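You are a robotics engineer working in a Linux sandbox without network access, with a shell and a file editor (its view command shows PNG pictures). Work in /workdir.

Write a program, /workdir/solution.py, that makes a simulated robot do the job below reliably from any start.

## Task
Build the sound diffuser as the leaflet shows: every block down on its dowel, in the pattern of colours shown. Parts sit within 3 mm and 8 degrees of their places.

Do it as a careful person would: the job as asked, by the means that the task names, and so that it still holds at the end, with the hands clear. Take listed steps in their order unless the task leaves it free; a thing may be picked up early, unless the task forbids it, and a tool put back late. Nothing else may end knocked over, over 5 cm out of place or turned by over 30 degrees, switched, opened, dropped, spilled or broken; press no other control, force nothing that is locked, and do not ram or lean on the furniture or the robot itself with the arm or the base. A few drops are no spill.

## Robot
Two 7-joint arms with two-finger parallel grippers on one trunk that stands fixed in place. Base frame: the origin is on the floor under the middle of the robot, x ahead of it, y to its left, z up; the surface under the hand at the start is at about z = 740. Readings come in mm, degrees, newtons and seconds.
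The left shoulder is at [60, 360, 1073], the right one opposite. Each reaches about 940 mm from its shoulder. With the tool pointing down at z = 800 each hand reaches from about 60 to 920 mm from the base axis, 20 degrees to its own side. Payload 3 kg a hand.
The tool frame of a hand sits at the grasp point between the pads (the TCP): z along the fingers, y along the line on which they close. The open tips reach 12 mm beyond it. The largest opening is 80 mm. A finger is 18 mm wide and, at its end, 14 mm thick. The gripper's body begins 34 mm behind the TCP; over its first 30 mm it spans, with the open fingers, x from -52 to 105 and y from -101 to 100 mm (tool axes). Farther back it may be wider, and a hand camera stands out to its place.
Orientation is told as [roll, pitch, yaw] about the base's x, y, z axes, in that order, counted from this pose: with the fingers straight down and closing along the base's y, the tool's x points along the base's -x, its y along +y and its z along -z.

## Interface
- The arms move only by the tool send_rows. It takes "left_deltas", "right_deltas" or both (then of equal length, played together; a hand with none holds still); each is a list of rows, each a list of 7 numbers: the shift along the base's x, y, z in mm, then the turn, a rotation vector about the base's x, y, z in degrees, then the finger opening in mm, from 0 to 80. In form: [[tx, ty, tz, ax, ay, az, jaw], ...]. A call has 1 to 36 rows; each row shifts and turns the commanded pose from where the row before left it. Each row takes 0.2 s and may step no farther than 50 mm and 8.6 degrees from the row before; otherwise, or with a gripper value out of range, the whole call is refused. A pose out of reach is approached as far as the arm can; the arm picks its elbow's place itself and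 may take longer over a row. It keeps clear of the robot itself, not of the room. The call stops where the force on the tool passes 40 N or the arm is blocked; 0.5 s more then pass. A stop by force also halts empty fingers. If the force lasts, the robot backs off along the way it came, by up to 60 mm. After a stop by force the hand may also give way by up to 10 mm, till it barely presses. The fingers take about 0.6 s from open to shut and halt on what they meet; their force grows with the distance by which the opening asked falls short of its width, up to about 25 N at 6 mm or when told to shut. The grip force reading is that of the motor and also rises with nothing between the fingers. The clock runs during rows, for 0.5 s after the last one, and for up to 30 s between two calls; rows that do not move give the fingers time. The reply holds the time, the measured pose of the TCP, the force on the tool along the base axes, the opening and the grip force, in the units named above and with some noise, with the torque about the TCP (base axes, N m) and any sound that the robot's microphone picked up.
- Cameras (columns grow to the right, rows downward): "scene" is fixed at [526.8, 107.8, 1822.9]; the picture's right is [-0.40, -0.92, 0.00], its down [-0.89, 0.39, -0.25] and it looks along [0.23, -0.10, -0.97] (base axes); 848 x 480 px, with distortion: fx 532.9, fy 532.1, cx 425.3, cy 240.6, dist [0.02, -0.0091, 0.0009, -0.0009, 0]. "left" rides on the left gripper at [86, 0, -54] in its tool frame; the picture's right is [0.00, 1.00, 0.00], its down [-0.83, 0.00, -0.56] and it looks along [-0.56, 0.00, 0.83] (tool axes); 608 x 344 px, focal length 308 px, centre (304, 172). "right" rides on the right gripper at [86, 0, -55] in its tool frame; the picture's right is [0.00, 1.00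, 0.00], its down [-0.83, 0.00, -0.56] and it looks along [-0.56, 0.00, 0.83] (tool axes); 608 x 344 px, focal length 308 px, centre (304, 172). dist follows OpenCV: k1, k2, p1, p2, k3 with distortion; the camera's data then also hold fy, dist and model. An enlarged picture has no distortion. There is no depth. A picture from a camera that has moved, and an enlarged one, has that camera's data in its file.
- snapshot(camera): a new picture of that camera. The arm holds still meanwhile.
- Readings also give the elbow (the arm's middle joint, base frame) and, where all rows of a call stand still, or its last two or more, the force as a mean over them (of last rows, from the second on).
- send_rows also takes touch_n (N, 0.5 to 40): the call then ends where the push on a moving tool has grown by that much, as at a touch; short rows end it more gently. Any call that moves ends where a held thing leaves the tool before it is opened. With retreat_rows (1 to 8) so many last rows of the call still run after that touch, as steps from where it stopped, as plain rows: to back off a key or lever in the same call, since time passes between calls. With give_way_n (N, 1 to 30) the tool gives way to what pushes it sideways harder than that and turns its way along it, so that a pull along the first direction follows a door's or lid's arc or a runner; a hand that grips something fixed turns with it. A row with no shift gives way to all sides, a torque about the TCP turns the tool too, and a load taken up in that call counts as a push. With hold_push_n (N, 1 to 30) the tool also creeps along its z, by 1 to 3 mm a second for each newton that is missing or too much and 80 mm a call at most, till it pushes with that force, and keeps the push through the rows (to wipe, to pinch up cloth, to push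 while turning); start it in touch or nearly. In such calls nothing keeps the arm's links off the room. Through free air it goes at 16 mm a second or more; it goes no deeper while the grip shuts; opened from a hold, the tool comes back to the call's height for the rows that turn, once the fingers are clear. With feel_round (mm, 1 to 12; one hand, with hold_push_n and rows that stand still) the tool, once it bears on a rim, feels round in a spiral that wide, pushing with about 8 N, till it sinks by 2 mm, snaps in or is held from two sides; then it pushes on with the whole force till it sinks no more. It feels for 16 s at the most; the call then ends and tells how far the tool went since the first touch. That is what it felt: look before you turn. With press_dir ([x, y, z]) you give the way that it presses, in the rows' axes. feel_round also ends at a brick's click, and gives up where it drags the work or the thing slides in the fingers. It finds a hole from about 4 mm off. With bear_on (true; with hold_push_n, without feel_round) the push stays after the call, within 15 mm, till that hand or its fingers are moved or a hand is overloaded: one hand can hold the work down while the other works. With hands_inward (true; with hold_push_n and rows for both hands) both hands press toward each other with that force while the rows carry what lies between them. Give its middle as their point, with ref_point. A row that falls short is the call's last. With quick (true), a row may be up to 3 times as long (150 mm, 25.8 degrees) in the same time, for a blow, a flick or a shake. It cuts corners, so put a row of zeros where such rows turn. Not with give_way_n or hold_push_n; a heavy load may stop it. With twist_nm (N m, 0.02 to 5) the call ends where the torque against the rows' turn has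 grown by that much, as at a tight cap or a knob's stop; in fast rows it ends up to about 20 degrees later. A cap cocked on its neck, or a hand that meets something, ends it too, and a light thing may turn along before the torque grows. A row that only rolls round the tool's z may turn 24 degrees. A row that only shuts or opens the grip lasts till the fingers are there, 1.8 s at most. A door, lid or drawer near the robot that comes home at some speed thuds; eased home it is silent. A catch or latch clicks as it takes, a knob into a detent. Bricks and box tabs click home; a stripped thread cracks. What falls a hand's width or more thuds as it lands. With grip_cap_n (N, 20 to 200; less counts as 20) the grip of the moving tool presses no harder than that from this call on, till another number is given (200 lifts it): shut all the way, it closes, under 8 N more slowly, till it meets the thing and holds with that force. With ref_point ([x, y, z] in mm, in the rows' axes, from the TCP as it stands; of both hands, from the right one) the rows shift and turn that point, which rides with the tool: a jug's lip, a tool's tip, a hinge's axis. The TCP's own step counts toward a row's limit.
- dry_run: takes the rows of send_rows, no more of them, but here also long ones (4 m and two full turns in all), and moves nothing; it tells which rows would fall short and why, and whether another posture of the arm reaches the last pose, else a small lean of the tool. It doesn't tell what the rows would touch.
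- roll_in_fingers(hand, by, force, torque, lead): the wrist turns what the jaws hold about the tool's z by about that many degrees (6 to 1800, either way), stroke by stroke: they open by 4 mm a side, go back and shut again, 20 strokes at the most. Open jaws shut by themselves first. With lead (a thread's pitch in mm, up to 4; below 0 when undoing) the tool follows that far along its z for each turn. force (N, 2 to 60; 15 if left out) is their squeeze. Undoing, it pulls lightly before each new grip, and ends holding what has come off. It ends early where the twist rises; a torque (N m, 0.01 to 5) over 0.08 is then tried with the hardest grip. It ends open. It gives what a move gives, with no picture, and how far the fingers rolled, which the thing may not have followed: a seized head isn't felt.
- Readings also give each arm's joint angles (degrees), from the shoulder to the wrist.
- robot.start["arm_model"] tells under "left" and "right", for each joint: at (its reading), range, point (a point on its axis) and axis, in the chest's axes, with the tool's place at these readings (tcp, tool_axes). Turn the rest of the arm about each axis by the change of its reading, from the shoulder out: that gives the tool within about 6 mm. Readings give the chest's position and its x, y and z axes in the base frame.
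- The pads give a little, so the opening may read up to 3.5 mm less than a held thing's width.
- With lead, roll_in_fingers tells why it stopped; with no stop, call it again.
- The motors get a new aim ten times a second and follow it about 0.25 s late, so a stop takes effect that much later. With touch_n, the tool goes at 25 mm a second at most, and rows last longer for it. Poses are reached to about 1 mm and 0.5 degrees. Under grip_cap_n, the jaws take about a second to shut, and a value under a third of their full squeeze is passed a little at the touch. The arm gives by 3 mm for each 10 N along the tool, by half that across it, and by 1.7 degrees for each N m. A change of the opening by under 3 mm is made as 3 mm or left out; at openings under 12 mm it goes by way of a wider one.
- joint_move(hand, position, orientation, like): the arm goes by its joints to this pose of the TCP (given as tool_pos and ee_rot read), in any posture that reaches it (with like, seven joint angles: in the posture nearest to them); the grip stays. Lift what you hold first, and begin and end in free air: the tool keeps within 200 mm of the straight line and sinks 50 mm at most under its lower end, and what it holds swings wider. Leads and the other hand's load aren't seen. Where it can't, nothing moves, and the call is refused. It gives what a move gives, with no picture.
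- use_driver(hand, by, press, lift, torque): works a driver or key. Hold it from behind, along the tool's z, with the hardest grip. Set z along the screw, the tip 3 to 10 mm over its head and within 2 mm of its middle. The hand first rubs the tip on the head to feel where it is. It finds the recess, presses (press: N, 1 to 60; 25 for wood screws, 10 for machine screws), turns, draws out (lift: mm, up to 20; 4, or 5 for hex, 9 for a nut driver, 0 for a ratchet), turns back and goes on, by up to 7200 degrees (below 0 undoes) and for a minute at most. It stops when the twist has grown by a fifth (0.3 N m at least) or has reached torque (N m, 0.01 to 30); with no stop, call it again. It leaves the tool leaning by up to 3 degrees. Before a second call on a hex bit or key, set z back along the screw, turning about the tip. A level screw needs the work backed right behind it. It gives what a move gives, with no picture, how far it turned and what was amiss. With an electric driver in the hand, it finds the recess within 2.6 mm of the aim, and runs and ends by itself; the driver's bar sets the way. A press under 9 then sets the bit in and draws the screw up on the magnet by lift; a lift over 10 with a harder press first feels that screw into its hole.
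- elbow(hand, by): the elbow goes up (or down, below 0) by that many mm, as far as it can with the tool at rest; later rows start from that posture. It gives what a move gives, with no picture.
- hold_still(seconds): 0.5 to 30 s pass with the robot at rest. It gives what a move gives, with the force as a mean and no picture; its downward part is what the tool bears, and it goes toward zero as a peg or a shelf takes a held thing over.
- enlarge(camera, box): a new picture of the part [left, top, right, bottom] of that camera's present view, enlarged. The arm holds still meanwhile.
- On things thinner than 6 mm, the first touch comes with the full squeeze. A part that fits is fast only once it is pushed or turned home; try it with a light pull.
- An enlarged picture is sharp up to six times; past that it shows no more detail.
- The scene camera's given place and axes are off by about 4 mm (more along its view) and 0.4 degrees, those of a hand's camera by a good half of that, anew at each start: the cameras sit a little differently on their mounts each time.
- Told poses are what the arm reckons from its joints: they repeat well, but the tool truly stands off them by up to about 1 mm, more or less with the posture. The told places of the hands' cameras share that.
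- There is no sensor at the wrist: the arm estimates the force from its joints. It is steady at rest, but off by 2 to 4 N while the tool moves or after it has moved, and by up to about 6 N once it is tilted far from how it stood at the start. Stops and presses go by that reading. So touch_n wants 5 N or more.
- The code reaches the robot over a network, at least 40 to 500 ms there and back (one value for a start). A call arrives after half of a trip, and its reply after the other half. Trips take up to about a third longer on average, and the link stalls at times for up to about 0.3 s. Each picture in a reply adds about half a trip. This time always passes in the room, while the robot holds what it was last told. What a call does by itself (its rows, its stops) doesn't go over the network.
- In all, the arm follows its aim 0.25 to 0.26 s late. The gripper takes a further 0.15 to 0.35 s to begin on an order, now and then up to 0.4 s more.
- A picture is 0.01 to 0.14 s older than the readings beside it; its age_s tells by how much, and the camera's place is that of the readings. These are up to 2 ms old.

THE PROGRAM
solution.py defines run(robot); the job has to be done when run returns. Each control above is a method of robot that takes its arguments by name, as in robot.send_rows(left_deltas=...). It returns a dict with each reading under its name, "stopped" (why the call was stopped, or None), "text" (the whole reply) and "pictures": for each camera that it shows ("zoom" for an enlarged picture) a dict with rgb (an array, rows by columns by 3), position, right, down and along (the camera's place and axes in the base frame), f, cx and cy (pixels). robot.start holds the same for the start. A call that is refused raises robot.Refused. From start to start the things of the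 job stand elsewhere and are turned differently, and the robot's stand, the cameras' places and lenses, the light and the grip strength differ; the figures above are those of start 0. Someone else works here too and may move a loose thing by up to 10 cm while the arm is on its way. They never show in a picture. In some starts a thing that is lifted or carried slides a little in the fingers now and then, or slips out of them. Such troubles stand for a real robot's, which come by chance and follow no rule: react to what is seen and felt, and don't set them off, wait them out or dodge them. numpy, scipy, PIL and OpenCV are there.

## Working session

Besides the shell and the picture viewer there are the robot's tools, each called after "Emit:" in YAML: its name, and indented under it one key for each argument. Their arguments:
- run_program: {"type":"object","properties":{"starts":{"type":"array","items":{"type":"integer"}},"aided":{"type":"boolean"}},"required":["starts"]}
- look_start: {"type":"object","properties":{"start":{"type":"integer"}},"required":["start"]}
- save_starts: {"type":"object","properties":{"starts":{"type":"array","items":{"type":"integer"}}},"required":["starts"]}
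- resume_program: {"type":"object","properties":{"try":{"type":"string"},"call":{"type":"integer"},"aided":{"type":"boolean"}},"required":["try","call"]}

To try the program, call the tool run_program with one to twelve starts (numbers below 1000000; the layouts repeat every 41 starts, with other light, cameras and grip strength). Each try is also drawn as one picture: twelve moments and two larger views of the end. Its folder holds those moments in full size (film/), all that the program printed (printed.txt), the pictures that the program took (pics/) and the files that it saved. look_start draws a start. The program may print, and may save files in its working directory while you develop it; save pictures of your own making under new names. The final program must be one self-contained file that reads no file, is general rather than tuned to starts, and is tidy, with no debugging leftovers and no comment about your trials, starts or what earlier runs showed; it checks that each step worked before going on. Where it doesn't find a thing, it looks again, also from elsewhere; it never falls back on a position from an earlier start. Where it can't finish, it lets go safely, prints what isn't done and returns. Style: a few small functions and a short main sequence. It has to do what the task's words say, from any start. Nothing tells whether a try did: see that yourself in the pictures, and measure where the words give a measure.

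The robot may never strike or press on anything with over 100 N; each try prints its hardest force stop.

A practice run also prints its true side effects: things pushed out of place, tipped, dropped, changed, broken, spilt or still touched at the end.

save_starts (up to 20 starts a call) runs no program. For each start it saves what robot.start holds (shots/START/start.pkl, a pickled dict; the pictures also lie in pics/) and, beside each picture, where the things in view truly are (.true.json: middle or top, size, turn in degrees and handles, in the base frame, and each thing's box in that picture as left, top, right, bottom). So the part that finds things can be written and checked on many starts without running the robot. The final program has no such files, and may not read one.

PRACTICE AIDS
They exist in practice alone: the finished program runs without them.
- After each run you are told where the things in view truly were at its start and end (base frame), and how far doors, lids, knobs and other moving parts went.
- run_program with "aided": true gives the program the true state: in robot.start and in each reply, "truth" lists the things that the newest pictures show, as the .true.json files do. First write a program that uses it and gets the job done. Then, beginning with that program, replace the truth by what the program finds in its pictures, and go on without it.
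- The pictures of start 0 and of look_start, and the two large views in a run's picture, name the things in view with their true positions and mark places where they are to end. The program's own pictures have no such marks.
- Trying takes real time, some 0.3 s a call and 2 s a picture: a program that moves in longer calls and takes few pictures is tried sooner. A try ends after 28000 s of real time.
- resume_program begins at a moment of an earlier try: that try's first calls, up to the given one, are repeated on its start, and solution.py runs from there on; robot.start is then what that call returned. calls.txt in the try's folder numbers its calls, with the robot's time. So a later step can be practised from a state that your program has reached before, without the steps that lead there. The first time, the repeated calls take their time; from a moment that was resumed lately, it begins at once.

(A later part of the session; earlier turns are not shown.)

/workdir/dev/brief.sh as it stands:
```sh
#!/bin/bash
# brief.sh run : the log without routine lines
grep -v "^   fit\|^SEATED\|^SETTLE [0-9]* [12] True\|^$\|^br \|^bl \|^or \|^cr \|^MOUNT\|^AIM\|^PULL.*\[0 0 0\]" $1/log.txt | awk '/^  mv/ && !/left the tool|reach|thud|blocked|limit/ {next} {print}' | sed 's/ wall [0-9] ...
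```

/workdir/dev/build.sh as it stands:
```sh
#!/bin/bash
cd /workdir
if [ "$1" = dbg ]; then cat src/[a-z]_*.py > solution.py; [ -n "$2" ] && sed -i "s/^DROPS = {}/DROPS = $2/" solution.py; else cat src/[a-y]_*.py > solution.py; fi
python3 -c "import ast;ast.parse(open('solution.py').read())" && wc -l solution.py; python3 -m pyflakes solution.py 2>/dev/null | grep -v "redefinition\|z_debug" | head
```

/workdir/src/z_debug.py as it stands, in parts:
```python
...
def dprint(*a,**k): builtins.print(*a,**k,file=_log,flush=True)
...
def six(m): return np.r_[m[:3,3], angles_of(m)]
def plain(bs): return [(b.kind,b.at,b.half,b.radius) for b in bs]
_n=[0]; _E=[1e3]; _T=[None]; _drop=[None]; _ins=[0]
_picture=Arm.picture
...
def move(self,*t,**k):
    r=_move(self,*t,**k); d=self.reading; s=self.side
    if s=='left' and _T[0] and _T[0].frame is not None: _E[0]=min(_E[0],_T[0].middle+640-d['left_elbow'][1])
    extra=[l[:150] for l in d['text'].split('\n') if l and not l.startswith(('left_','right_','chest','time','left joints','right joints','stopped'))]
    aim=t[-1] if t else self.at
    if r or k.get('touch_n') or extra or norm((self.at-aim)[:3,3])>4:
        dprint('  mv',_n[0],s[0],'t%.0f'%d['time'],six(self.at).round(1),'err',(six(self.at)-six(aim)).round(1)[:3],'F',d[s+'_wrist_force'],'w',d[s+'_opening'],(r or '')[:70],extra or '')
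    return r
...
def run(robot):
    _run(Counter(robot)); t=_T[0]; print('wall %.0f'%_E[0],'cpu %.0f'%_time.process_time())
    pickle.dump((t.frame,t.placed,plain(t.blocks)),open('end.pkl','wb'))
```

```bash
cd /workdir && cat /tmp/plans.txt; python3 - <<'E'
def sub(f,a,b):
    s=open(f).read(); assert s.count(a)==1,(f,a,s.count(a)); open(f,'w').write(s.replace(a,b))
sub('src/z_debug.py',"""    extra=[l[:150] for l in d['text'].split('\\n') if l and not l.startswith(('left_','right_','chest','time','left joints','right joints','stopped'))]""","""    extra=[l[:150] for l in d['text'].split('\\n') if l and not l.startswith(('left_','right_','chest','time','left joints','right joints','stopped','stops so far'))]
    j=np.array(d[s+'_joint angles']); _J[0]=np.minimum(_J[0],j); _J[1]=np.maximum(_J[1],j)
    if abs(j[[0,2,4]]).max()>110: dprint('JOINTS',_n[0],s,j,six(self.at).round())""")
sub('src/z_debug.py',"_n=[0]; _E","_J=[np.full(7,999.),np.full(7,-999.)]; _n=[0]; _E")
sub('src/z_debug.py',"'cpu %.0f'%_time.process_time())","'cpu %.0f'%_time.process_time(),'j',*['%.0f..%.0f'%p for p in zip(*_J)])")
E
```

```text
101 18 mid 111 [780. 122.] [-180  -12    0] 0 grip ('left', array([41.2, 67.2]))
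Lcr(11) Lcr(10) Lcr(9) Lcr(9) Rcr(8) Ror(14) Rorx11(10) Lor(8) Lor(8) Rorx-11(3) Lbl(14) Rbl(13) Rbl/-24x6(-2) Lbr*/-12(15) Lbl/-12(11) Lbr(14) Lbr/-12(12) Rbr/-12(11) Rbr/24(8) 4s
106 18 mid 55 [765.  72.] [-90   0   0] 0 grip ('left', array([ 41.2, -67.2]))
Rcr(10) Lcr(10) Lcr(5) Lcrx-11(7) Lcr(5) Ror(13) Ror(12) Ror(11) Lor/-12(10) Lbr*(19) Lor(14) Lbl(14) Rbl(13) Lbl/-12(12) Rbl/-12(5) Lbr(14) Lbr/-12(11) Rbr/-12(11) Rbr/-12(11) 4s
108 18 mid -42 [768.   5.] [-165    0    0] 0 grip ('left', array([129. ,  20.6]))
Rcr(10) Rcr(10) Lcr(10) Lcr(9) Lcr(9) Ror(13) Rorx-6(12) Ror(10) Lor(7) Lbr*(18) Lbr*/12(14) Lor/-24(8) Lbl(14) Rbl(14) Lbl/-12(11) Rbl/12(10) Lbr(14) Lbr(13) Rbr/12(11) Rbr/-12(11) 4s
110 18 mid 54 [739.  69.] [-135  -48    0] 0 grip ('left', array([-129. ,   20.6]))
Lcr(10) Rcr(10) Rcr(9) Lcr(9) Lcrx6(7) Lor(14) Ror(14) Ror(14) Lorx-6(12) Rbr*/24(14) Ror(6) Rbl(14) Lbl(14) Rbl/-12(11) Lbl/-24x-11(-1) Rbr(14) Lbr(14) Rbr/-12(11) Lbr/24(9) 4s
112 18 mid 94 [814.  76.] [-210    0    0] 1 Lcr*(18) grip ('left', array([ 0. , 67.2]))
Lcr(11) Lcr(9) Lcrx-6(8) Lcrx-11(7) Rcr(5) Lor(15) Ror(14) Lorx-6(13) Ror(13) Rorx6(12) Lbl(14) Lbl(14) Rbl(14) Rbl(12) Lbr(14) Lbr(14) Rbr/-12(11) Rbr/12(11) 4s
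115 18 mid -98 [665. -84.] [-105   12    0] 0 grip ('left', array([129. ,  20.6]))
Rcr(11) Lcr(9) Lcr(9) Lcr/12(8) Rcr(4) Ror(14) Lor(14) Lorx-6(12) Ror/12(11) Ror(6) Rbl(14) Rbl(14) Lbl(14) Lblx-6(11) Rbr(14) Rbr(14) Lbr(14) Lbr/-12(11) 4s
118 18 mid 113 [762. 145.] [-240  -12    0] 0 grip ('right', array([-129. ,  -20.6]))
Lcr(11) Lcr(9) Lcr(9) Lcr/12(9) Rcr(5) Lor(14) Lor(14) Ror(14) Rorx-11(10) Rorx-6(5) Lbl(14) Rbl(14) Rbl/12(10) Lbl/-12(10) Lbr(14) Rbr(13) Lbr/-12(12) Rbr/-12(11) 3s
82 18 mid -38 [794. -54.] [-150    0    0] 0 grip ('right', array([-41.2,  67.2]))
Rcr(11) Rcr(10) Rcr(10) Lcr(10) Lcr(9) Ror(14) Ror(14) Ror(13) Lor(7) Lorx6(6) Rbl(14) Lbl(13) Lbl(13) Rbr*/-12x6(9) Rbl/-12(10) Lbr(14) Rbr(14) Lbr/24(8) Lbr/-24(8) 4s
85 18 mid 56 [794.  61.] [-225    0    0] 0 grip ('left', array([-41.2,  67.2]))
Lcr(11) Lcr(10) Rcr(10) Lcr(9) Rcrx-6(9) Ror(14) Lor(13) Lor(14) Ror(11) Rorx-6(11) Lbl(14) Rbl(14) Lbl(13) Rbl/-24(5) Rbr(14) Lbr/-12(12) Lbr/-12(12) Rbr/-12(11) 4s
89 18 mid 11 [723.   5.] [-120    0    0] 0 grip ('left', array([-129. ,  -20.6]))
Lcr(9) Rcr(9) Rcr/12(8) Lcr(8) Lcr(10) Lor(14) Ror(14) Ror(14) Ror(14) Lorx-6(5) Lbl(14) Rbl(14) Rbl/-12(3) Lbr*/24(14) Lbr*/-12(15) Lbl/-12(11) Lbr(14) Rbr(14) Rbr(13) Rbr/24(9) 5s
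91 18 mid -43 [779. -47.] [-150   12    0] 1 Rcr*(17) grip ('right', array([  0. , -67.2]))
Rcr(11) Lcr(10) Lcr(10) Rcr(8) Lcrx-11(3) Ror(14) Lor(14) Ror(14) Rorx-6(4) Lbl*(18) Lor/12x11(1) Rbl(14) Rbl(14) Rbl/24(8) Lbr*(18) Lbl/-12(10) Lbr(14) Rbr/-12(11) Rbr/-12(11) Lbr/24(8) 5s
94 18 mid 86 [723.  82.] [-45   0   0] 0 grip ('left', array([  0. , -67.2]))
Lcr(11) Lcr(10) Lcr(10) Lcr(9) Rcrx-6(8) Ror(14) Ror(13) Lorx-6(13) Lor(8) Rorx-6(4) Lbl(14) Rbl(14) Lblx-6(12) Rbl/-24x11(-2) Lbrx-6(12) Lbr/-12(12) Rbr/-12(12) Rbr/-12(11) 5s
```

```bash
cd /workdir && cp -r src src_bak_1850 && dev/build.sh dbg
```

```text
1501 solution.py
```

Emit:
run_program:
  starts: [14,15,16,17,18,19,20,21]

```text
start 14: the program ran to its end; ended at 939 s after 382 calls; force stops 0; side effects: none; picture: runs/022_start14/film.png
truly, at the start (base frame, mm): diffuser frame middle [662.0, -31.0, 755.0], turned 25.0 degrees; cream block middle [462.0, 296.0, 755.0], turned 76.0 degrees; orange block middle [390.0, -405.0, 767.0], turned 169.0 degrees; cream block middle [570.0, 232.0, 763.0], turned -49.0 degrees; blue block middle [779.0, 349.0, 788.0], turned 77.0 degrees; brown block middle [739.0, 285.0, 800.0], turned 72.0 degrees; orange block middle [661.0, -260.0, 775.0], turned 62.0 degrees; orange block middle [666.0, 294.0, 775.0], turned -84.0 degrees; brown block middle [767.0, -362.0, 800.0], turned -89.0 degrees; blue block middle [738.0, -259.0, 788.0], turned -126.0 degrees; cream block middle [570.0, -252.0, 763.0], turned -1.0 degrees; orange block middle [639.0, 357.0, 775.0], turned -178.0 degrees; blue block middle [672.0, -428.0, 788.0], turned -6.0 degrees; blue block middle [672.0, 196.0, 788.0], turned -131.0 degrees; cream block middle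 [555.0, 350.0, 763.0], turned -121.0 degrees; brown block middle [764.0, -426.0, 800.0], turned -95.0 degrees
truly, at the end (base frame, mm): diffuser frame middle [618.0, -9.0, 755.0], turned 25.0 degrees; cream block middle [641.0, -12.0, 770.0], turned 25.0 degrees; orange block middle [530.0, -64.0, 782.0], turned -65.0 degrees; cream block middle [698.0, 61.0, 770.0], turned 25.0 degrees; blue block middle [716.0, 24.0, 795.0], turned 115.0 degrees; brown block middle [661.0, 43.0, 807.0], turned 25.0 degrees; orange block middle [584.0, -84.0, 782.0], turned 115.0 degrees; orange block middle [679.0, 6.0, 782.0], turned 115.0 degrees; brown block middle [587.0, 8.0, 807.0], turned 25.0 degrees; blue block middle [512.0, -27.0, 795.0], turned -65.0 degrees; cream block middle [547.0, -101.0, 770.0], turned 115.0 degrees; orange block middle [624.0, 26.0, 782.0], turned -155.0 degrees; blue block middle [659.0, -48.0, 795.0], turned 116.0 degrees; blue block middle [604.0, -29.0, 795.0], turned -65.0 degrees; cream block middle [549.0, -9.0, 770.0], turned -155.0 degrees; brown block middle [567.0, -46.0, 807.0], turned -155.0 degrees
104 Setback: a cream block is not where it was.
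382 wall 209 cpu 172 j -41..29 -12..61 -4..46 67..160 -39..12 8..118 -175..71

start 15: the program ran to its end; ended at 1630 s after 630 calls; force stops 0; side effects: none; picture: runs/022_start15/film.png
truly, at the start (base frame, mm): diffuser frame middle [677.0, -68.0, 755.0], turned -27.0 degrees; cream block middle [375.0, 190.0, 755.0], turned 88.0 degrees; orange block middle [545.0, -446.0, 775.0], turned -91.0 degrees; cream block middle [455.0, 180.0, 755.0], turned 108.0 degrees; blue block middle [758.0, 369.0, 788.0], turned -81.0 degrees; brown block middle [787.0, 294.0, 800.0], turned -89.0 degrees; orange block middle [786.0, -306.0, 775.0], turned 76.0 degrees; orange block middle [671.0, 299.0, 775.0], turned 146.0 degrees; brown block middle [702.0, -352.0, 800.0], turned -172.0 degrees; blue block middle [690.0, -482.0, 788.0], turned 93.0 degrees; cream block middle [427.0, -155.0, 755.0], turned 52.0 degrees; orange block middle [660.0, 369.0, 775.0], turned -98.0 degrees; blue block middle [622.0, -462.0, 788.0], turned -27.0 degrees; blue block middle [637.0, 179.0, 788.0], turned -30.0 degrees; cream block middle [533.0, 319.0, 763.0], turned -27.0 degrees; brown block middle [756.0, -497.0, 800.0], turned 21.0 degrees
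truly, at the end (base frame, mm): diffuser frame middle [603.0, -20.0, 755.0], turned -28.0 degrees; cream block middle [560.0, -58.0, 770.0], turned 63.0 degrees; orange block middle [523.0, -39.0, 782.0], turned 62.0 degrees; cream block middle [615.0, -40.0, 770.0], turned 152.0 degrees; blue block middle [689.0, -78.0, 795.0], turned -117.0 degrees; brown block middle [671.0, -23.0, 807.0], turned -118.0 degrees; orange block middle [670.0, -115.0, 782.0], turned 62.0 degrees; orange block middle [506.0, 17.0, 782.0], turned 153.0 degrees; brown block middle [598.0, 15.0, 807.0], turned -118.0 degrees; blue block middle [596.0, -77.0, 795.0], turned 152.0 degrees; cream block middle [561.0, 34.0, 770.0], turned 63.0 degrees; orange block middle [634.0, -4.0, 782.0], turned 152.0 degrees; blue block middle [579.0, -22.0, 795.0], turned 63.0 degrees; blue block middle [525.0, 54.0, 795.0], turned -117.0 degrees; cream block middle [487.0, -20.0, 770.0], turned -27.0 degrees; brown block middle [633.0, -96.0, 807.0], turned 152.0 degrees
93 Setback: the left arm stopped in row 7 (left hand): the held thing left the tool; the commanded pose is now th
173 Setback: the right arm stopped in row 18 (right hand): the held thing left the tool; the commanded pose is now
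264 Setback: the left arm stopped in row 5 (left hand): the held thing left the tool; the commanded pose is now th
297 Setback: the right arm stopped in row 4 (right hand): the held thing left the tool; the commanded pose is now 
349 Setback: a cream block is not where it was.
630 wall 189 cpu 367 j -40..49 -26..60 -37..58 62..168 -80..40 12..121 -179..80

start 16: the program ran to its end; ended at 1518 s after 610 calls; force stops 0; side effects: none; picture: runs/022_start16/film.png
truly, at the start (base frame, mm): diffuser frame middle [717.0, 120.0, 755.0], turned -90.0 degrees; cream block middle [611.0, 542.0, 763.0], turned -82.0 degrees; orange block middle [640.0, -302.0, 775.0], turned 139.0 degrees; blue block middle [808.0, 519.0, 788.0], turned -81.0 degrees; brown block middle [740.0, 398.0, 800.0], turned -84.0 degrees; orange block middle [696.0, -104.0, 775.0], turned -141.0 degrees; orange block middle [743.0, 499.0, 775.0], turned -47.0 degrees; brown block middle [813.0, -200.0, 800.0], turned -87.0 degrees; blue block middle [794.0, -136.0, 788.0], turned -142.0 degrees; cream block middle [614.0, -102.0, 763.0], turned 36.0 degrees; orange block middle [674.0, 521.0, 775.0], turned -68.0 degrees; blue block middle [717.0, -256.0, 788.0], turned -5.0 degrees; blue block middle [738.0, 327.0, 788.0], turned -160.0 degrees; cream block middle [404.0, 374.0, 755.0], turned 150.0 degrees; brown block middle [830.0, -271.0, 800.0], turned 152.0 degrees; orange block middle [680.0, -185.0, 775.0], turned 133.0 degrees
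truly, at the end (base frame, mm): diffuser frame middle [611.0, 84.0, 755.0], turned -91.0 degrees; cream block middle [641.0, 145.0, 770.0], turned 179.0 degrees; orange block middle [557.0, -19.0, 782.0], turned 179.0 degrees; cream block middle [639.0, -20.0, 770.0], turned 0.0 degrees; blue block middle [598.0, -19.0, 795.0], turned -1.0 degrees; brown block middle [600.0, 146.0, 807.0], turned -92.0 degrees; orange block middle [598.0, 22.0, 782.0], turned -91.0 degrees; orange block middle [600.0, 187.0, 782.0], turned -91.0 degrees; brown block middle [557.0, 22.0, 807.0], turned -91.0 degrees; blue block middle [599.0, 104.0, 795.0], turned 179.0 degrees; cream block middle [559.0, 187.0, 770.0], turned 0.0 degrees; orange block middle [559.0, 146.0, 782.0], turned 180.0 degrees; blue block middle [558.0, 64.0, 795.0], turned 89.0 degrees; blue block middle [641.0, 187.0, 795.0], turned 179.0 degrees; cream block middle [558.0, 105.0, 770.0], turned 89.0 degrees; brown block middle [640.0, 21.0, 807.0], turned 179.0 degrees
95 Setback: a cream block would not go down on its dowel.
166 Setback: the right arm stopped in row 5 (right hand): the held thing left the tool; the commanded pose is now 
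382 Setback: the left arm stopped in row 7 (left hand): the held thing left the tool; the commanded pose is now th
610 wall 278 cpu 308 j -164..59 -96..66 -29..161 54..168 -56..91 7..123 -191..84

start 17: the program ran to its end; ended at 891 s after 371 calls; force stops 0; side effects: none; picture: runs/022_start17/film.png
truly, at the start (base frame, mm): diffuser frame middle [625.0, -12.0, 755.0], turned 165.0 degrees; cream block middle [469.0, 275.0, 755.0], turned -93.0 degrees; orange block middle [423.0, -480.0, 767.0], turned -46.0 degrees; cream block middle [538.0, 207.0, 763.0], turned 170.0 degrees; blue block middle [760.0, 371.0, 788.0], turned -80.0 degrees; brown block middle [720.0, 300.0, 800.0], turned -158.0 degrees; orange block middle [669.0, -300.0, 775.0], turned -91.0 degrees; orange block middle [625.0, 298.0, 775.0], turned 61.0 degrees; brown block middle [755.0, -385.0, 800.0], turned -157.0 degrees; blue block middle [735.0, -278.0, 788.0], turned 176.0 degrees; cream block middle [558.0, -266.0, 763.0], turned -151.0 degrees; orange block middle [662.0, 369.0, 775.0], turned -97.0 degrees; blue block middle [685.0, -482.0, 788.0], turned 3.0 degrees; blue block middle [691.0, 197.0, 788.0], turned 177.0 degrees; cream block middle [430.0, 167.0, 755.0], turned 123.0 degrees; brown block middle [757.0, -478.0, 800.0], turned -100.0 degrees
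truly, at the end (base frame, mm): diffuser frame middle [626.0, -12.0, 755.0], turned 165.0 degrees; cream block middle [739.0, 13.0, 770.0], turned 165.0 degrees; orange block middle [729.0, -27.0, 782.0], turned -15.0 degrees; cream block middle [519.0, -14.0, 770.0], turned 76.0 degrees; blue block middle [620.0, 44.0, 795.0], turned -104.0 degrees; brown block middle [580.0, 55.0, 807.0], turned -104.0 degrees; orange block middle [599.0, -35.0, 782.0], turned -15.0 degrees; orange block middle [569.0, 15.0, 782.0], turned 75.0 degrees; brown block middle [638.0, -46.0, 807.0], turned -104.0 degrees; blue block middle [649.0, -6.0, 795.0], turned 166.0 degrees; cream block middle [609.0, 5.0, 770.0], turned -105.0 degrees; orange block middle [540.0, 65.0, 782.0], turned 166.0 degrees; blue block middle [718.0, -67.0, 795.0], turned 75.0 degrees; blue block middle [529.0, 26.0, 795.0], turned 76.0 degrees; cream block middle [678.0, -56.0, 770.0], turned 75.0 degrees; brown block middle [559.0, -25.0, 807.0], turned -15.0 degrees
100 Setback: a cream block is not where it was.
371 wall 184 cpu 169 j -29..44 -10..67 -17..44 64..161 -35..18 9..119 -178..70

start 18: the program ran to its end; ended at 1812 s after 623 calls; force stops 0; side effects: none; picture: runs/022_start18/film.png
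truly, at the start (base frame, mm): diffuser frame middle [700.0, 56.0, 755.0], turned -82.0 degrees; cream block middle [527.0, 341.0, 763.0], turned -87.0 degrees; orange block middle [549.0, -326.0, 775.0], turned 31.0 degrees; cream block middle [556.0, 275.0, 763.0], turned -174.0 degrees; blue block middle [738.0, 478.0, 788.0], turned 160.0 degrees; brown block middle [787.0, 408.0, 800.0], turned -86.0 degrees; orange block middle [652.0, -358.0, 775.0], turned -168.0 degrees; orange block middle [693.0, 366.0, 775.0], turned -125.0 degrees; brown block middle [662.0, -170.0, 800.0], turned -101.0 degrees; blue block middle [785.0, -295.0, 788.0], turned -51.0 degrees; cream block middle [460.0, -71.0, 755.0], turned 168.0 degrees; orange block middle [660.0, 469.0, 775.0], turned -98.0 degrees; blue block middle [628.0, -285.0, 788.0], turned 116.0 degrees; blue block middle [676.0, 291.0, 788.0], turned 39.0 degrees; cream block middle [439.0, 234.0, 755.0], turned -11.0 degrees; brown block middle [746.0, -380.0, 800.0], turned -90.0 degrees
truly, at the end (base frame, mm): diffuser frame middle [629.0, 45.0, 755.0], turned -83.0 degrees; cream block middle [650.0, 110.0, 770.0], turned -82.0 degrees; orange block middle [589.0, -64.0, 782.0], turned 98.0 degrees; cream block middle [574.0, 58.0, 770.0], turned 97.0 degrees; blue block middle [644.0, 151.0, 795.0], turned -173.0 degrees; brown block middle [609.0, 105.0, 807.0], turned -173.0 degrees; orange block middle [660.0, 28.0, 782.0], turned 97.0 degrees; orange block middle [604.0, 146.0, 782.0], turned -172.0 degrees; brown block middle [584.0, -23.0, 807.0], turned -83.0 degrees; blue block middle [630.0, -59.0, 795.0], turned 7.0 degrees; cream block middle [562.0, 140.0, 770.0], turned -173.0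 degrees; orange block middle [568.0, 99.0, 782.0], turned -173.0 degrees; blue block middle [579.0, 18.0, 795.0], turned -172.0 degrees; blue block middle [614.0, 64.0, 795.0], turned -83.0 degrees; brown block middle [655.0, 69.0, 807.0], turned -83.0 degrees; orange block middle [625.0, -18.0, 782.0], turned 7.0 degrees
189 Setback: the right arm stopped in row 3 (right hand): the held thing left the tool; the commanded pose is now 
252 Setback: a brown block is not where it was.
411 Setback: the left arm stopped in row 4 (left hand): the held thing left the tool; the commanded pose is now th
469 Setback: the left arm stopped in row 4 (left hand): the held thing left the tool; the commanded pose is now th
623 wall 280 cpu 376 j -24..52 -21..61 -33..46 68..165 -80..41 10..119 -180..100

start 19: the program ran to its end; ended at 917 s after 365 calls; force stops 0; side effects: none; picture: runs/022_start19/film.png
truly, at the start (base frame, mm): diffuser frame middle [767.0, 119.0, 755.0], turned 118.0 degrees; cream block middle [541.0, 305.0, 755.0], turned -110.0 degrees; orange block middle [676.0, -272.0, 775.0], turned 73.0 degrees; cream block middle [631.0, 350.0, 763.0], turned -179.0 degrees; blue block middle [858.0, 519.0, 788.0], turned -81.0 degrees; brown block middle [858.0, 435.0, 800.0], turned -94.0 degrees; orange block middle [756.0, -144.0, 775.0], turned 122.0 degrees; orange block middle [776.0, 458.0, 775.0], turned 0.0 degrees; brown block middle [870.0, -221.0, 800.0], turned -19.0 degrees; blue block middle [868.0, -114.0, 788.0], turned -150.0 degrees; cream block middle [551.0, -52.0, 755.0], turned 135.0 degrees; orange block middle [760.0, 519.0, 775.0], turned -98.0 degrees; blue block middle [745.0, -269.0, 788.0], turned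 -128.0 degrees; blue block middle [753.0, 335.0, 788.0], turned 158.0 degrees; cream block middle [662.0, 435.0, 763.0], turned -97.0 degrees; brown block middle [852.0, -311.0, 800.0], turned -57.0 degrees
truly, at the end (base frame, mm): diffuser frame middle [586.0, 110.0, 755.0], turned 117.0 degrees; cream block middle [680.0, 41.0, 770.0], turned -154.0 degrees; orange block middle [643.0, 23.0, 782.0], turned 117.0 degrees; cream block middle [643.0, 115.0, 770.0], turned 116.0 degrees; blue block middle [606.0, 97.0, 795.0], turned 116.0 degrees; brown block middle [606.0, 189.0, 807.0], turned 117.0 degrees; orange block middle [550.0, 115.0, 782.0], turned 117.0 degrees; orange block middle [569.0, 170.0, 782.0], turned -64.0 degrees; brown block middle [624.0, 60.0, 807.0], turned -63.0 degrees; blue block middle [550.0, 207.0, 795.0], turned -153.0 degrees; cream block middle [587.0, 41.0, 770.0], turned -153.0 degrees; orange block middle [587.0, 226.0, 782.0], turned -63.0 degrees; blue block middle [606.0, 4.0, 795.0], turned -62.0 degrees; blue block middle [624.0, 152.0, 795.0], turned 116.0 degrees; cream block middle [587.0, 133.0, 770.0], turned -154.0 degrees; brown block middle [569.0, 78.0, 807.0], turned -63.0 degrees
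365 wall 351 cpu 152 j -17..47 -22..66 -30..36 60..166 -35..24 12..117 -173..57

start 20: the program ran to its end; ended at 1115 s after 441 calls; force stops 0; side effects: none; picture: runs/022_start20/film.png
truly, at the start (base frame, mm): diffuser frame middle [679.0, 83.0, 755.0], turned 22.0 degrees; cream block middle [501.0, 313.0, 755.0], turned -91.0 degrees; orange block middle [463.0, -245.0, 767.0], turned 140.0 degrees; cream block middle [466.0, 428.0, 755.0], turned -164.0 degrees; blue block middle [801.0, 445.0, 788.0], turned -85.0 degrees; brown block middle [808.0, 385.0, 800.0], turned -94.0 degrees; orange block middle [722.0, -170.0, 775.0], turned -93.0 degrees; orange block middle [694.0, 365.0, 775.0], turned -180.0 degrees; brown block middle [821.0, -253.0, 800.0], turned -88.0 degrees; blue block middle [820.0, -169.0, 788.0], turned -90.0 degrees; cream block middle [641.0, -192.0, 763.0], turned 34.0 degrees; orange block middle [719.0, 428.0, 775.0], turned -37.0 degrees; blue block middle [707.0, -315.0, 788.0], turned 93.0 degrees; blue block middle [718.0, 289.0, 788.0], turned 174.0 degrees; cream block middle [612.0, 385.0, 763.0], turned -97.0 degrees; brown block middle [850.0, -330.0, 800.0], turned -126.0 degrees
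truly, at the end (base frame, mm): diffuser frame middle [602.0, 25.0, 755.0], turned 23.0 degrees; cream block middle [534.0, 27.0, 770.0], turned -157.0 degrees; orange block middle [513.0, -27.0, 782.0], turned -157.0 degrees; cream block middle [626.0, 22.0, 770.0], turned -157.0 degrees; blue block middle [588.0, 6.0, 795.0], turned -67.0 degrees; brown block middle [647.0, 77.0, 807.0], turned -156.0 degrees; orange block middle [567.0, -48.0, 782.0], turned 23.0 degrees; orange block middle [718.0, 17.0, 782.0], turned 23.0 degrees; brown block middle [550.0, -10.0, 807.0], turned -157.0 degrees; blue block middle [702.0, 55.0, 795.0], turned -67.0 degrees; cream block middle [529.0, -64.0, 770.0], turned 114.0 degrees; orange block middle [610.0, 60.0, 782.0], turned -67.0 degrees; blue block middle [642.0, -15.0, 795.0], turned 113.0 degrees; blue block middle [496.0, 11.0, 795.0], turned 114.0 degrees; cream block middle [685.0, 93.0, 770.0], turned -157.0 degrees; brown block middle [680.0, 1.0, 807.0], turned -157.0 degrees
41 Setback: a cream block is not where it was.
294 Setback: the right arm stopped in row 4 (right hand): the held thing left the tool; the commanded pose is now 
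373 Setback: the right arm stopped in row 4 (right hand): the held thing left the tool; the commanded pose is now 
441 wall 247 cpu 252 j -33..28 -4..64 -10..40 57..154 -37..23 8..119 -181..98

start 21: the program ran to its end; ended at 970 s after 347 calls; force stops 0; side effects: none; picture: runs/022_start21/film.png
truly, at the start (base frame, mm): diffuser frame middle [681.0, 85.0, 755.0], turned 7.0 degrees; cream block middle [537.0, 404.0, 763.0], turned -108.0 degrees; orange block middle [597.0, -357.0, 775.0], turned -160.0 degrees; cream block middle [473.0, 247.0, 755.0], turned 35.0 degrees; blue block middle [758.0, 469.0, 788.0], turned -81.0 degrees; brown block middle [758.0, 385.0, 800.0], turned -94.0 degrees; orange block middle [669.0, -177.0, 775.0], turned -174.0 degrees; orange block middle [696.0, 402.0, 775.0], turned -89.0 degrees; brown block middle [774.0, -228.0, 800.0], turned -100.0 degrees; blue block middle [730.0, -152.0, 788.0], turned 163.0 degrees; cream block middle [558.0, -184.0, 763.0], turned 61.0 degrees; orange block middle [626.0, 457.0, 775.0], turned -122.0 degrees; blue block middle [680.0, -358.0, 788.0], turned 164.0 degrees; blue block middle [649.0, 324.0, 788.0], turned -14.0 degrees; cream block middle [403.0, 389.0, 755.0], turned 5.0 degrees; brown block middle [761.0, -340.0, 800.0], turned -80.0 degrees
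truly, at the end (base frame, mm): diffuser frame middle [604.0, 24.0, 755.0], turned 8.0 degrees; cream block middle [702.0, 67.0, 770.0], turned -173.0 degrees; orange block middle [503.0, -2.0, 782.0], turned -82.0 degrees; cream block middle [509.0, -42.0, 770.0], turned 98.0 degrees; blue block middle [585.0, 10.0, 795.0], turned -82.0 degrees; brown block middle [661.0, 62.0, 807.0], turned -172.0 degrees; orange block middle [549.0, -37.0, 782.0], turned -172.0 degrees; orange block middle [667.0, 21.0, 782.0], turned 98.0 degrees; brown block middle [544.0, 4.0, 807.0], turned -172.0 degrees; blue block middle [631.0, -26.0, 795.0], turned -173.0 degrees; cream block middle [539.0, 45.0, 770.0], turned 8.0 degrees; orange block middle [620.0, 56.0, 782.0], turned -172.0 degrees; blue block middle [707.0, 26.0, 795.0], turned -82.0 degrees; blue block middle [498.0, 39.0, 795.0], turned -83.0 degrees; cream block middle [625.0, 15.0, 770.0], turned -83.0 degrees; brown block middle [672.0, -20.0, 807.0], turned -82.0 degrees
347 wall 258 cpu 140 j -21..43 -11..66 -8..40 62..158 -36..8 -2..117 -167..74
```

```bash
cd /workdir; dev/brief.sh runs/022_start16 200 | head -90
```

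```text
FRAME [703.82 122.01 -89.69] 0.57
FRAME [705.26 120.06 -89.83] 0.89
FRAME [705.23 120.25 -89.86] 0.89
SURVEY 26 18 0
PULL [705.23 120.25 740 0 0 -89.86] [-105 -36 0] []
PLAN 37 right cream [465 286 755.] -> (0, 5) [642 -18 770.] lean 0>0 grip [0 9 0.] 0>0 score 9.6
SETTLE 53 16 False 21.9
SETTLE 72 16 False 22.1
## 95 Setback: a cream block would not go down on its dowel.
FRAME [600.12 83.47 -89.86] 0.83
STRAY 126 cream [468 291 752.] 5 cr 0.79 [466 287]; ([466  287  754  -0  -1  -2.]), 'lean 1', 'hole 0.00 -0.83') 13s
SURVEY 126 18 0
PLAN 126 right cream [466 287 755.] -> (0, 5) [642 -19 770.] lean 0>0 grip [0 9 0.] 0>0 score 9.6
PLAN 142 left cream [611 543 763.] -> (0, 1) [640 146 770.] lean 0>0 grip [ 0 12 0.] 0>0 score 9.4
PLAN 158 right cream [ 493 -196 755.] -> (1, 3) [599 64 770.] lean 0>0 grip [0 9 0.] 0>0 score 8.6
 mv 166 r t415 [ 492 -195.9 903.8 0.1 -0.1 56.4] err [-106.7 -260.1 -4.9] F [1.9, 0.4, 0.6] w 9.1 the held thing left the tool; the comma 
## 166 Setback: the right arm the held thing left the tool; the commanded pose is now the measured one.
JOINTS 179 left [-120.2 -18.6 98.9 116.6 20.8 61.9 -30.8] [ 600 517 1050 0 -0 0.]
ELBOW 179 left [187.1, 302.9, 1368.1] [179.3, 326.0, 1375.0] 0.2 79.4
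FRAME [598.84 83.6 -90.3 ] 0.79
STRAY 201 cream [ 549 -249 752.] 6 cr 0.71 [ 539 -255]; ([ 539  -255  762  166  -12  51.]), 'lean 162', 'hole 2.93 0.00') 11s
SURVEY 201 16 2
PLAN 201 right cream [ 539 -255 762.] -> None [ 480 -186 760.] lean 162>90 grip [-18 -9 180.] 43>36 score -48.1
STRAY 225 cream [ 480 -186 760.] 6 cr 0.74 [ 480 -186]; ([ 480  -186  759  40  -89  -120.]), 'lean 90', 'hole 0.15 0.00') 10s
PLAN 225 right cream [ 480 -186 759.] -> None [ 312 -207 755.] lean 90>0 grip [-12 9 0.] 60>30 score -0.1
ELBOW 238 right [-10.0, -333.8, 1390.9] [13.0, -370.7, 1396.0] 0.1 79.7
STRAY 242 cream [ 312 -207 755.] 2 cr 0.71 [ 311 -207]; ([ 311  -207  754  1  -2  -0.]), 'lean 2', 'hole 0.00 -0.16') 5s
PLAN 242 left cream [ 613 -102 763.] -> (2, 0) [558 187 770.] lean 0>0 grip [-6 12 0.] 0>0 score 7.7
JOINTS 244 left [-111.9 -47.1 142.7 84.4 31.1 59 -30.9] [609 -97 897 0 -0 -54.]
ELBOW 244 left [208.9, 122.1, 1240.0] [235.9, 155.0, 1257.0] 1.0 49.4
JOINTS 247 left [-116.4 -53.5 149.2 83.6 31.7 51.6 -31.7] [610 -97 814 0 -0 -55.]
JOINTS 249 left [-114.2 -59.5 145.7 81.5 38.8 51.3 -34.9] [610 -96 775 -0 0 -55.]
JOINTS 250 left [-114.2 -59.6 145.8 81.5 38.8 51.3 -34.9] [610 -95 775 -0 0 -55.]
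JOINTS 251 left [-108.5 -16.6 127.2 131 20.1 40.8 -85.9] [559 194 913 -0 0 -90.]
JOINTS 253 left [-119.9 -31.5 141.8 129.3 36.5 30.9 -96.7] [558 195 805 -0 1 -90.]
JOINTS 254 left [-119.8 -31.4 141.7 129.3 36.4 31 -96.6] [558 195 806 -0 1 -90.]
JOINTS 256 left [-120.9 -31.1 142.5 129.2 37.3 31 -98.1] [559 194 806 -0 0 -91.]
JOINTS 257 left [-123 -34.4 145.4 128.2 41 29.1 -100.2] [558 195 782 -0 0 -90.]
JOINTS 258 left [-123 -34.4 145.4 128.2 41 29.1 -100.2] [558 195 782 -0 0 -90.]
JOINTS 259 left [-118.9 -29.9 140.3 129.8 36.6 32.1 -97.3] [558 195 817 -0 0 -90.]
PLAN 259 left cream [405 374 755.] -> (2, 2) [558 106 770.] lean 0>0 grip [0 9 0.] 0>0 score 7.5
JOINTS 260 left [-133.4 23.9 123.1 164 -36.2 35 -7.5] [405 374 898 0 -0 -30.]
ELBOW 260 left [50.1, 470.1, 1379.9] [55.1, 411.0, 1396.0] 0.4 49.4
JOINTS 263 left [-136.9 -8.9 142.5 163.6 30.4 10.6 -54.6] [404 374 804 0 0 -31.]
JOINTS 265 left [-149.1 -19.3 160.4 157.9 58.5 7.4 -76.1] [403 374 764 0 0 -30.]
JOINTS 266 left [-149.5 -19.2 160.6 157.8 58.9 7.6 -76.5] [403 374 764 -0 -0 -30.]
JOINTS 267 left [-103.4 -23.1 129.7 124.3 25.8 43.3 -80.8] [558 107 909 0 0 -90.]
JOINTS 269 left [-111.7 -36.8 140.8 122.1 39.5 34.8 -89.2] [558 106 803 0 1 -90.]
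JOINTS 270 left [-111.7 -36.8 140.8 122 39.5 34.8 -89.2] [558 106 803 0 1 -90.]
JOINTS 272 left [-111.7 -36.8 140.8 122 39.5 34.8 -89.2] [558 106 803 0 1 -90.]
JOINTS 273 left [-114.9 -39.3 144.5 120.7 41.5 33.3 -90.7] [558 105 779 -0 1 -90.]
JOINTS 274 left [-114.9 -39.3 144.5 120.7 41.5 33.3 -90.7] [558 105 779 -0 1 -90.]
JOINTS 275 left [-111.7 -35.2 140.3 122.1 38.2 36.2 -88.6] [559 105 814 -0 1 -90.]
PLAN 275 right cream [ 311 -207 755.] -> (1, 3) [599 64 770.] lean 0>0 grip [0 9 0.] 12>12 score 5.7
JOINTS 276 left [-120 -20 98.1 116.3 22.7 62.7 -32.3] [ 600 518 1050 -0 -0 -0.]
ELBOW 276 left [190.0, 298.0, 1366.1] [167.9, 356.1, 1380.9] 0.4 44.9
PLAN 292 left orange [674 522 776.] -> (2, 1) [558 146 782.] lean 0>0 grip [ 0 18.5 0 ] 0>0 score 14.3
JOINTS 294 left [-148 -41.3 127 105.6 40.2 54.3 -18.2] [674 522 897 0 0 21.]
ELBOW 294 left [303.0, 286.1, 1278.0] [289.9, 336.9, 1303.1] 0.6 49.9
JOINTS 297 left [-155.9 -43.6 137.8 105.7 39.4 46.6 -17.1] [674 520 834 0 0 22.]
JOINTS 299 left [-152.5 -52.2 133.7 103.7 51.3 47.5 -22.7] [674 521 794 -0 -0 22.]
JOINTS 300 left [-152.5 -52.2 133.7 103.7 51.3 47.4 -22.7] [674 521 794 -0 -0 22.]
JOINTS 301 left [-107.5 -15.8 130.2 127.5 18 43.6 -79.6] [558 146 931 -0 -0 -90.]
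JOINTS 303 left [-115.7 -28.3 140.5 127 31.5 34.9 -89.1] [559 146 838 -0 0 -91.]
JOINTS 304 left [-115.7 -28.3 140.5 127 31.5 34.9 -89.1] [559 146 838 -0 0 -91.]
JOINTS 306 left [-115.4 -28.3 140.4 127.3 31.8 34.1 -88.7] [559 146 838 0 0 -90.]
JOINTS 307 left [-118.9 -33.1 144.8 125.9 37.4 31.4 -92.6] [559 146 801 0 -0 -90.]
JOINTS 308 left [-118.8 -33.1 144.8 125.9 37.4 31.4 -92.6] [559 146 801 0 -0 -90.]
JOINTS 309 left [-115 -28.8 140.1 127.1 33.3 34.5 -89.8] [559 146 836 0 -0 -90.]
PLAN 309 left orange [743 499 776.] -> (1, 0) [601 188 782.] lean 0>0 grip [ 0 18.5 0 ] 0>0 score 14.1
JOINTS 310 left [-148.5 -55.9 121.5 87.7 50.6 66.1 4.9] [743 500 897 0 0 42.]
ELBOW 310 left [341.1, 270.2, 1214.0] [332.1, 313.8, 1248.2] 0.8 49.7
JOINTS 313 left [-154 -56.7 131.6 88.1 48 57.4 6.4] [744 499 834 -0 -0 43.]
JOINTS 315 left [-152.7 -63.2 129.4 86.7 55.3 57.2 3.6] [743 499 794 -0 -0 43.]
JOINTS 316 left [-152.7 -63.2 129.5 86.7 55.3 57.2 3.6] [743 499 794 -0 -0 43.]
JOINTS 317 left [-100.2 -30.9 114.7 120.9 36.8 51.3 -7.3] [600 188 931 0 0 -0.]
JOINTS 319 left [-107.1 -37.8 123.5 120.7 45.1 46.1 -12.6] [601 188 863 0 0 -1.]
JOINTS 320 left [-107 -37.7 123.3 120.7 45 46.2 -12.5] [601 188 864 0 0 -0.]
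JOINTS 322 left [-107.1 -37.8 123.5 120.7 45.2 46.1 -12.6] [601 188 863 0 0 -1.]
JOINTS 323 left [-112.9 -43.9 131.5 119 51.7 41.3 -16.2] [600 187 801 0 0 -1.]
JOINTS 324 left [-112.9 -43.9 131.5 119 51.7 41.3 -16.2] [600 187 801 0 0 -1.]
JOINTS 325 left [-109.5 -40.4 127 120.1 48.1 44 -14.1] [601 186 836 0 -0 -1.]
PLAN 325 right orange [ 639 -302 776.] -> (2, 5) [557 -19 782.] lean 0>0 grip [ 0 18.5 0 ] 0>0 score 14.1
JOINTS 326 left [-119.6 -19.8 97.9 116.6 22.4 62.5 -32.3] [ 599 517 1050 -0 -0 -0.]
ELBOW 326 left [189.0, 298.2, 1366.0] [166.1, 362.0, 1382.2] 0.4 44.6
PLAN 342 right orange [ 696 -104 776.] -> (1, 4) [598 23 782.] lean 0>0 grip [ 0 18.5 0 ] 0>0 score 13.8
PLAN 357 left orange [ 680 -185 776.] -> (0, 3) [639 64 782.] lean 0>0 grip [ 0 18.5 0 ] 24>24 score 8.7
JOINTS 359 left [-114.6 -58.3 143.5 70.5 48.5 40.5 -30.8] [ 679 -185 903 0 -24 -48.]
ELBOW 359 left [231.1, 104.0, 1182.9] [250.1, 124.9, 1197.1] 0.9 49.7
JOINTS 362 left [-118.4 -64 149.6 67.9 47.4 34.6 -30.5] [ 680 -185 834 0 -24 -48.]
```

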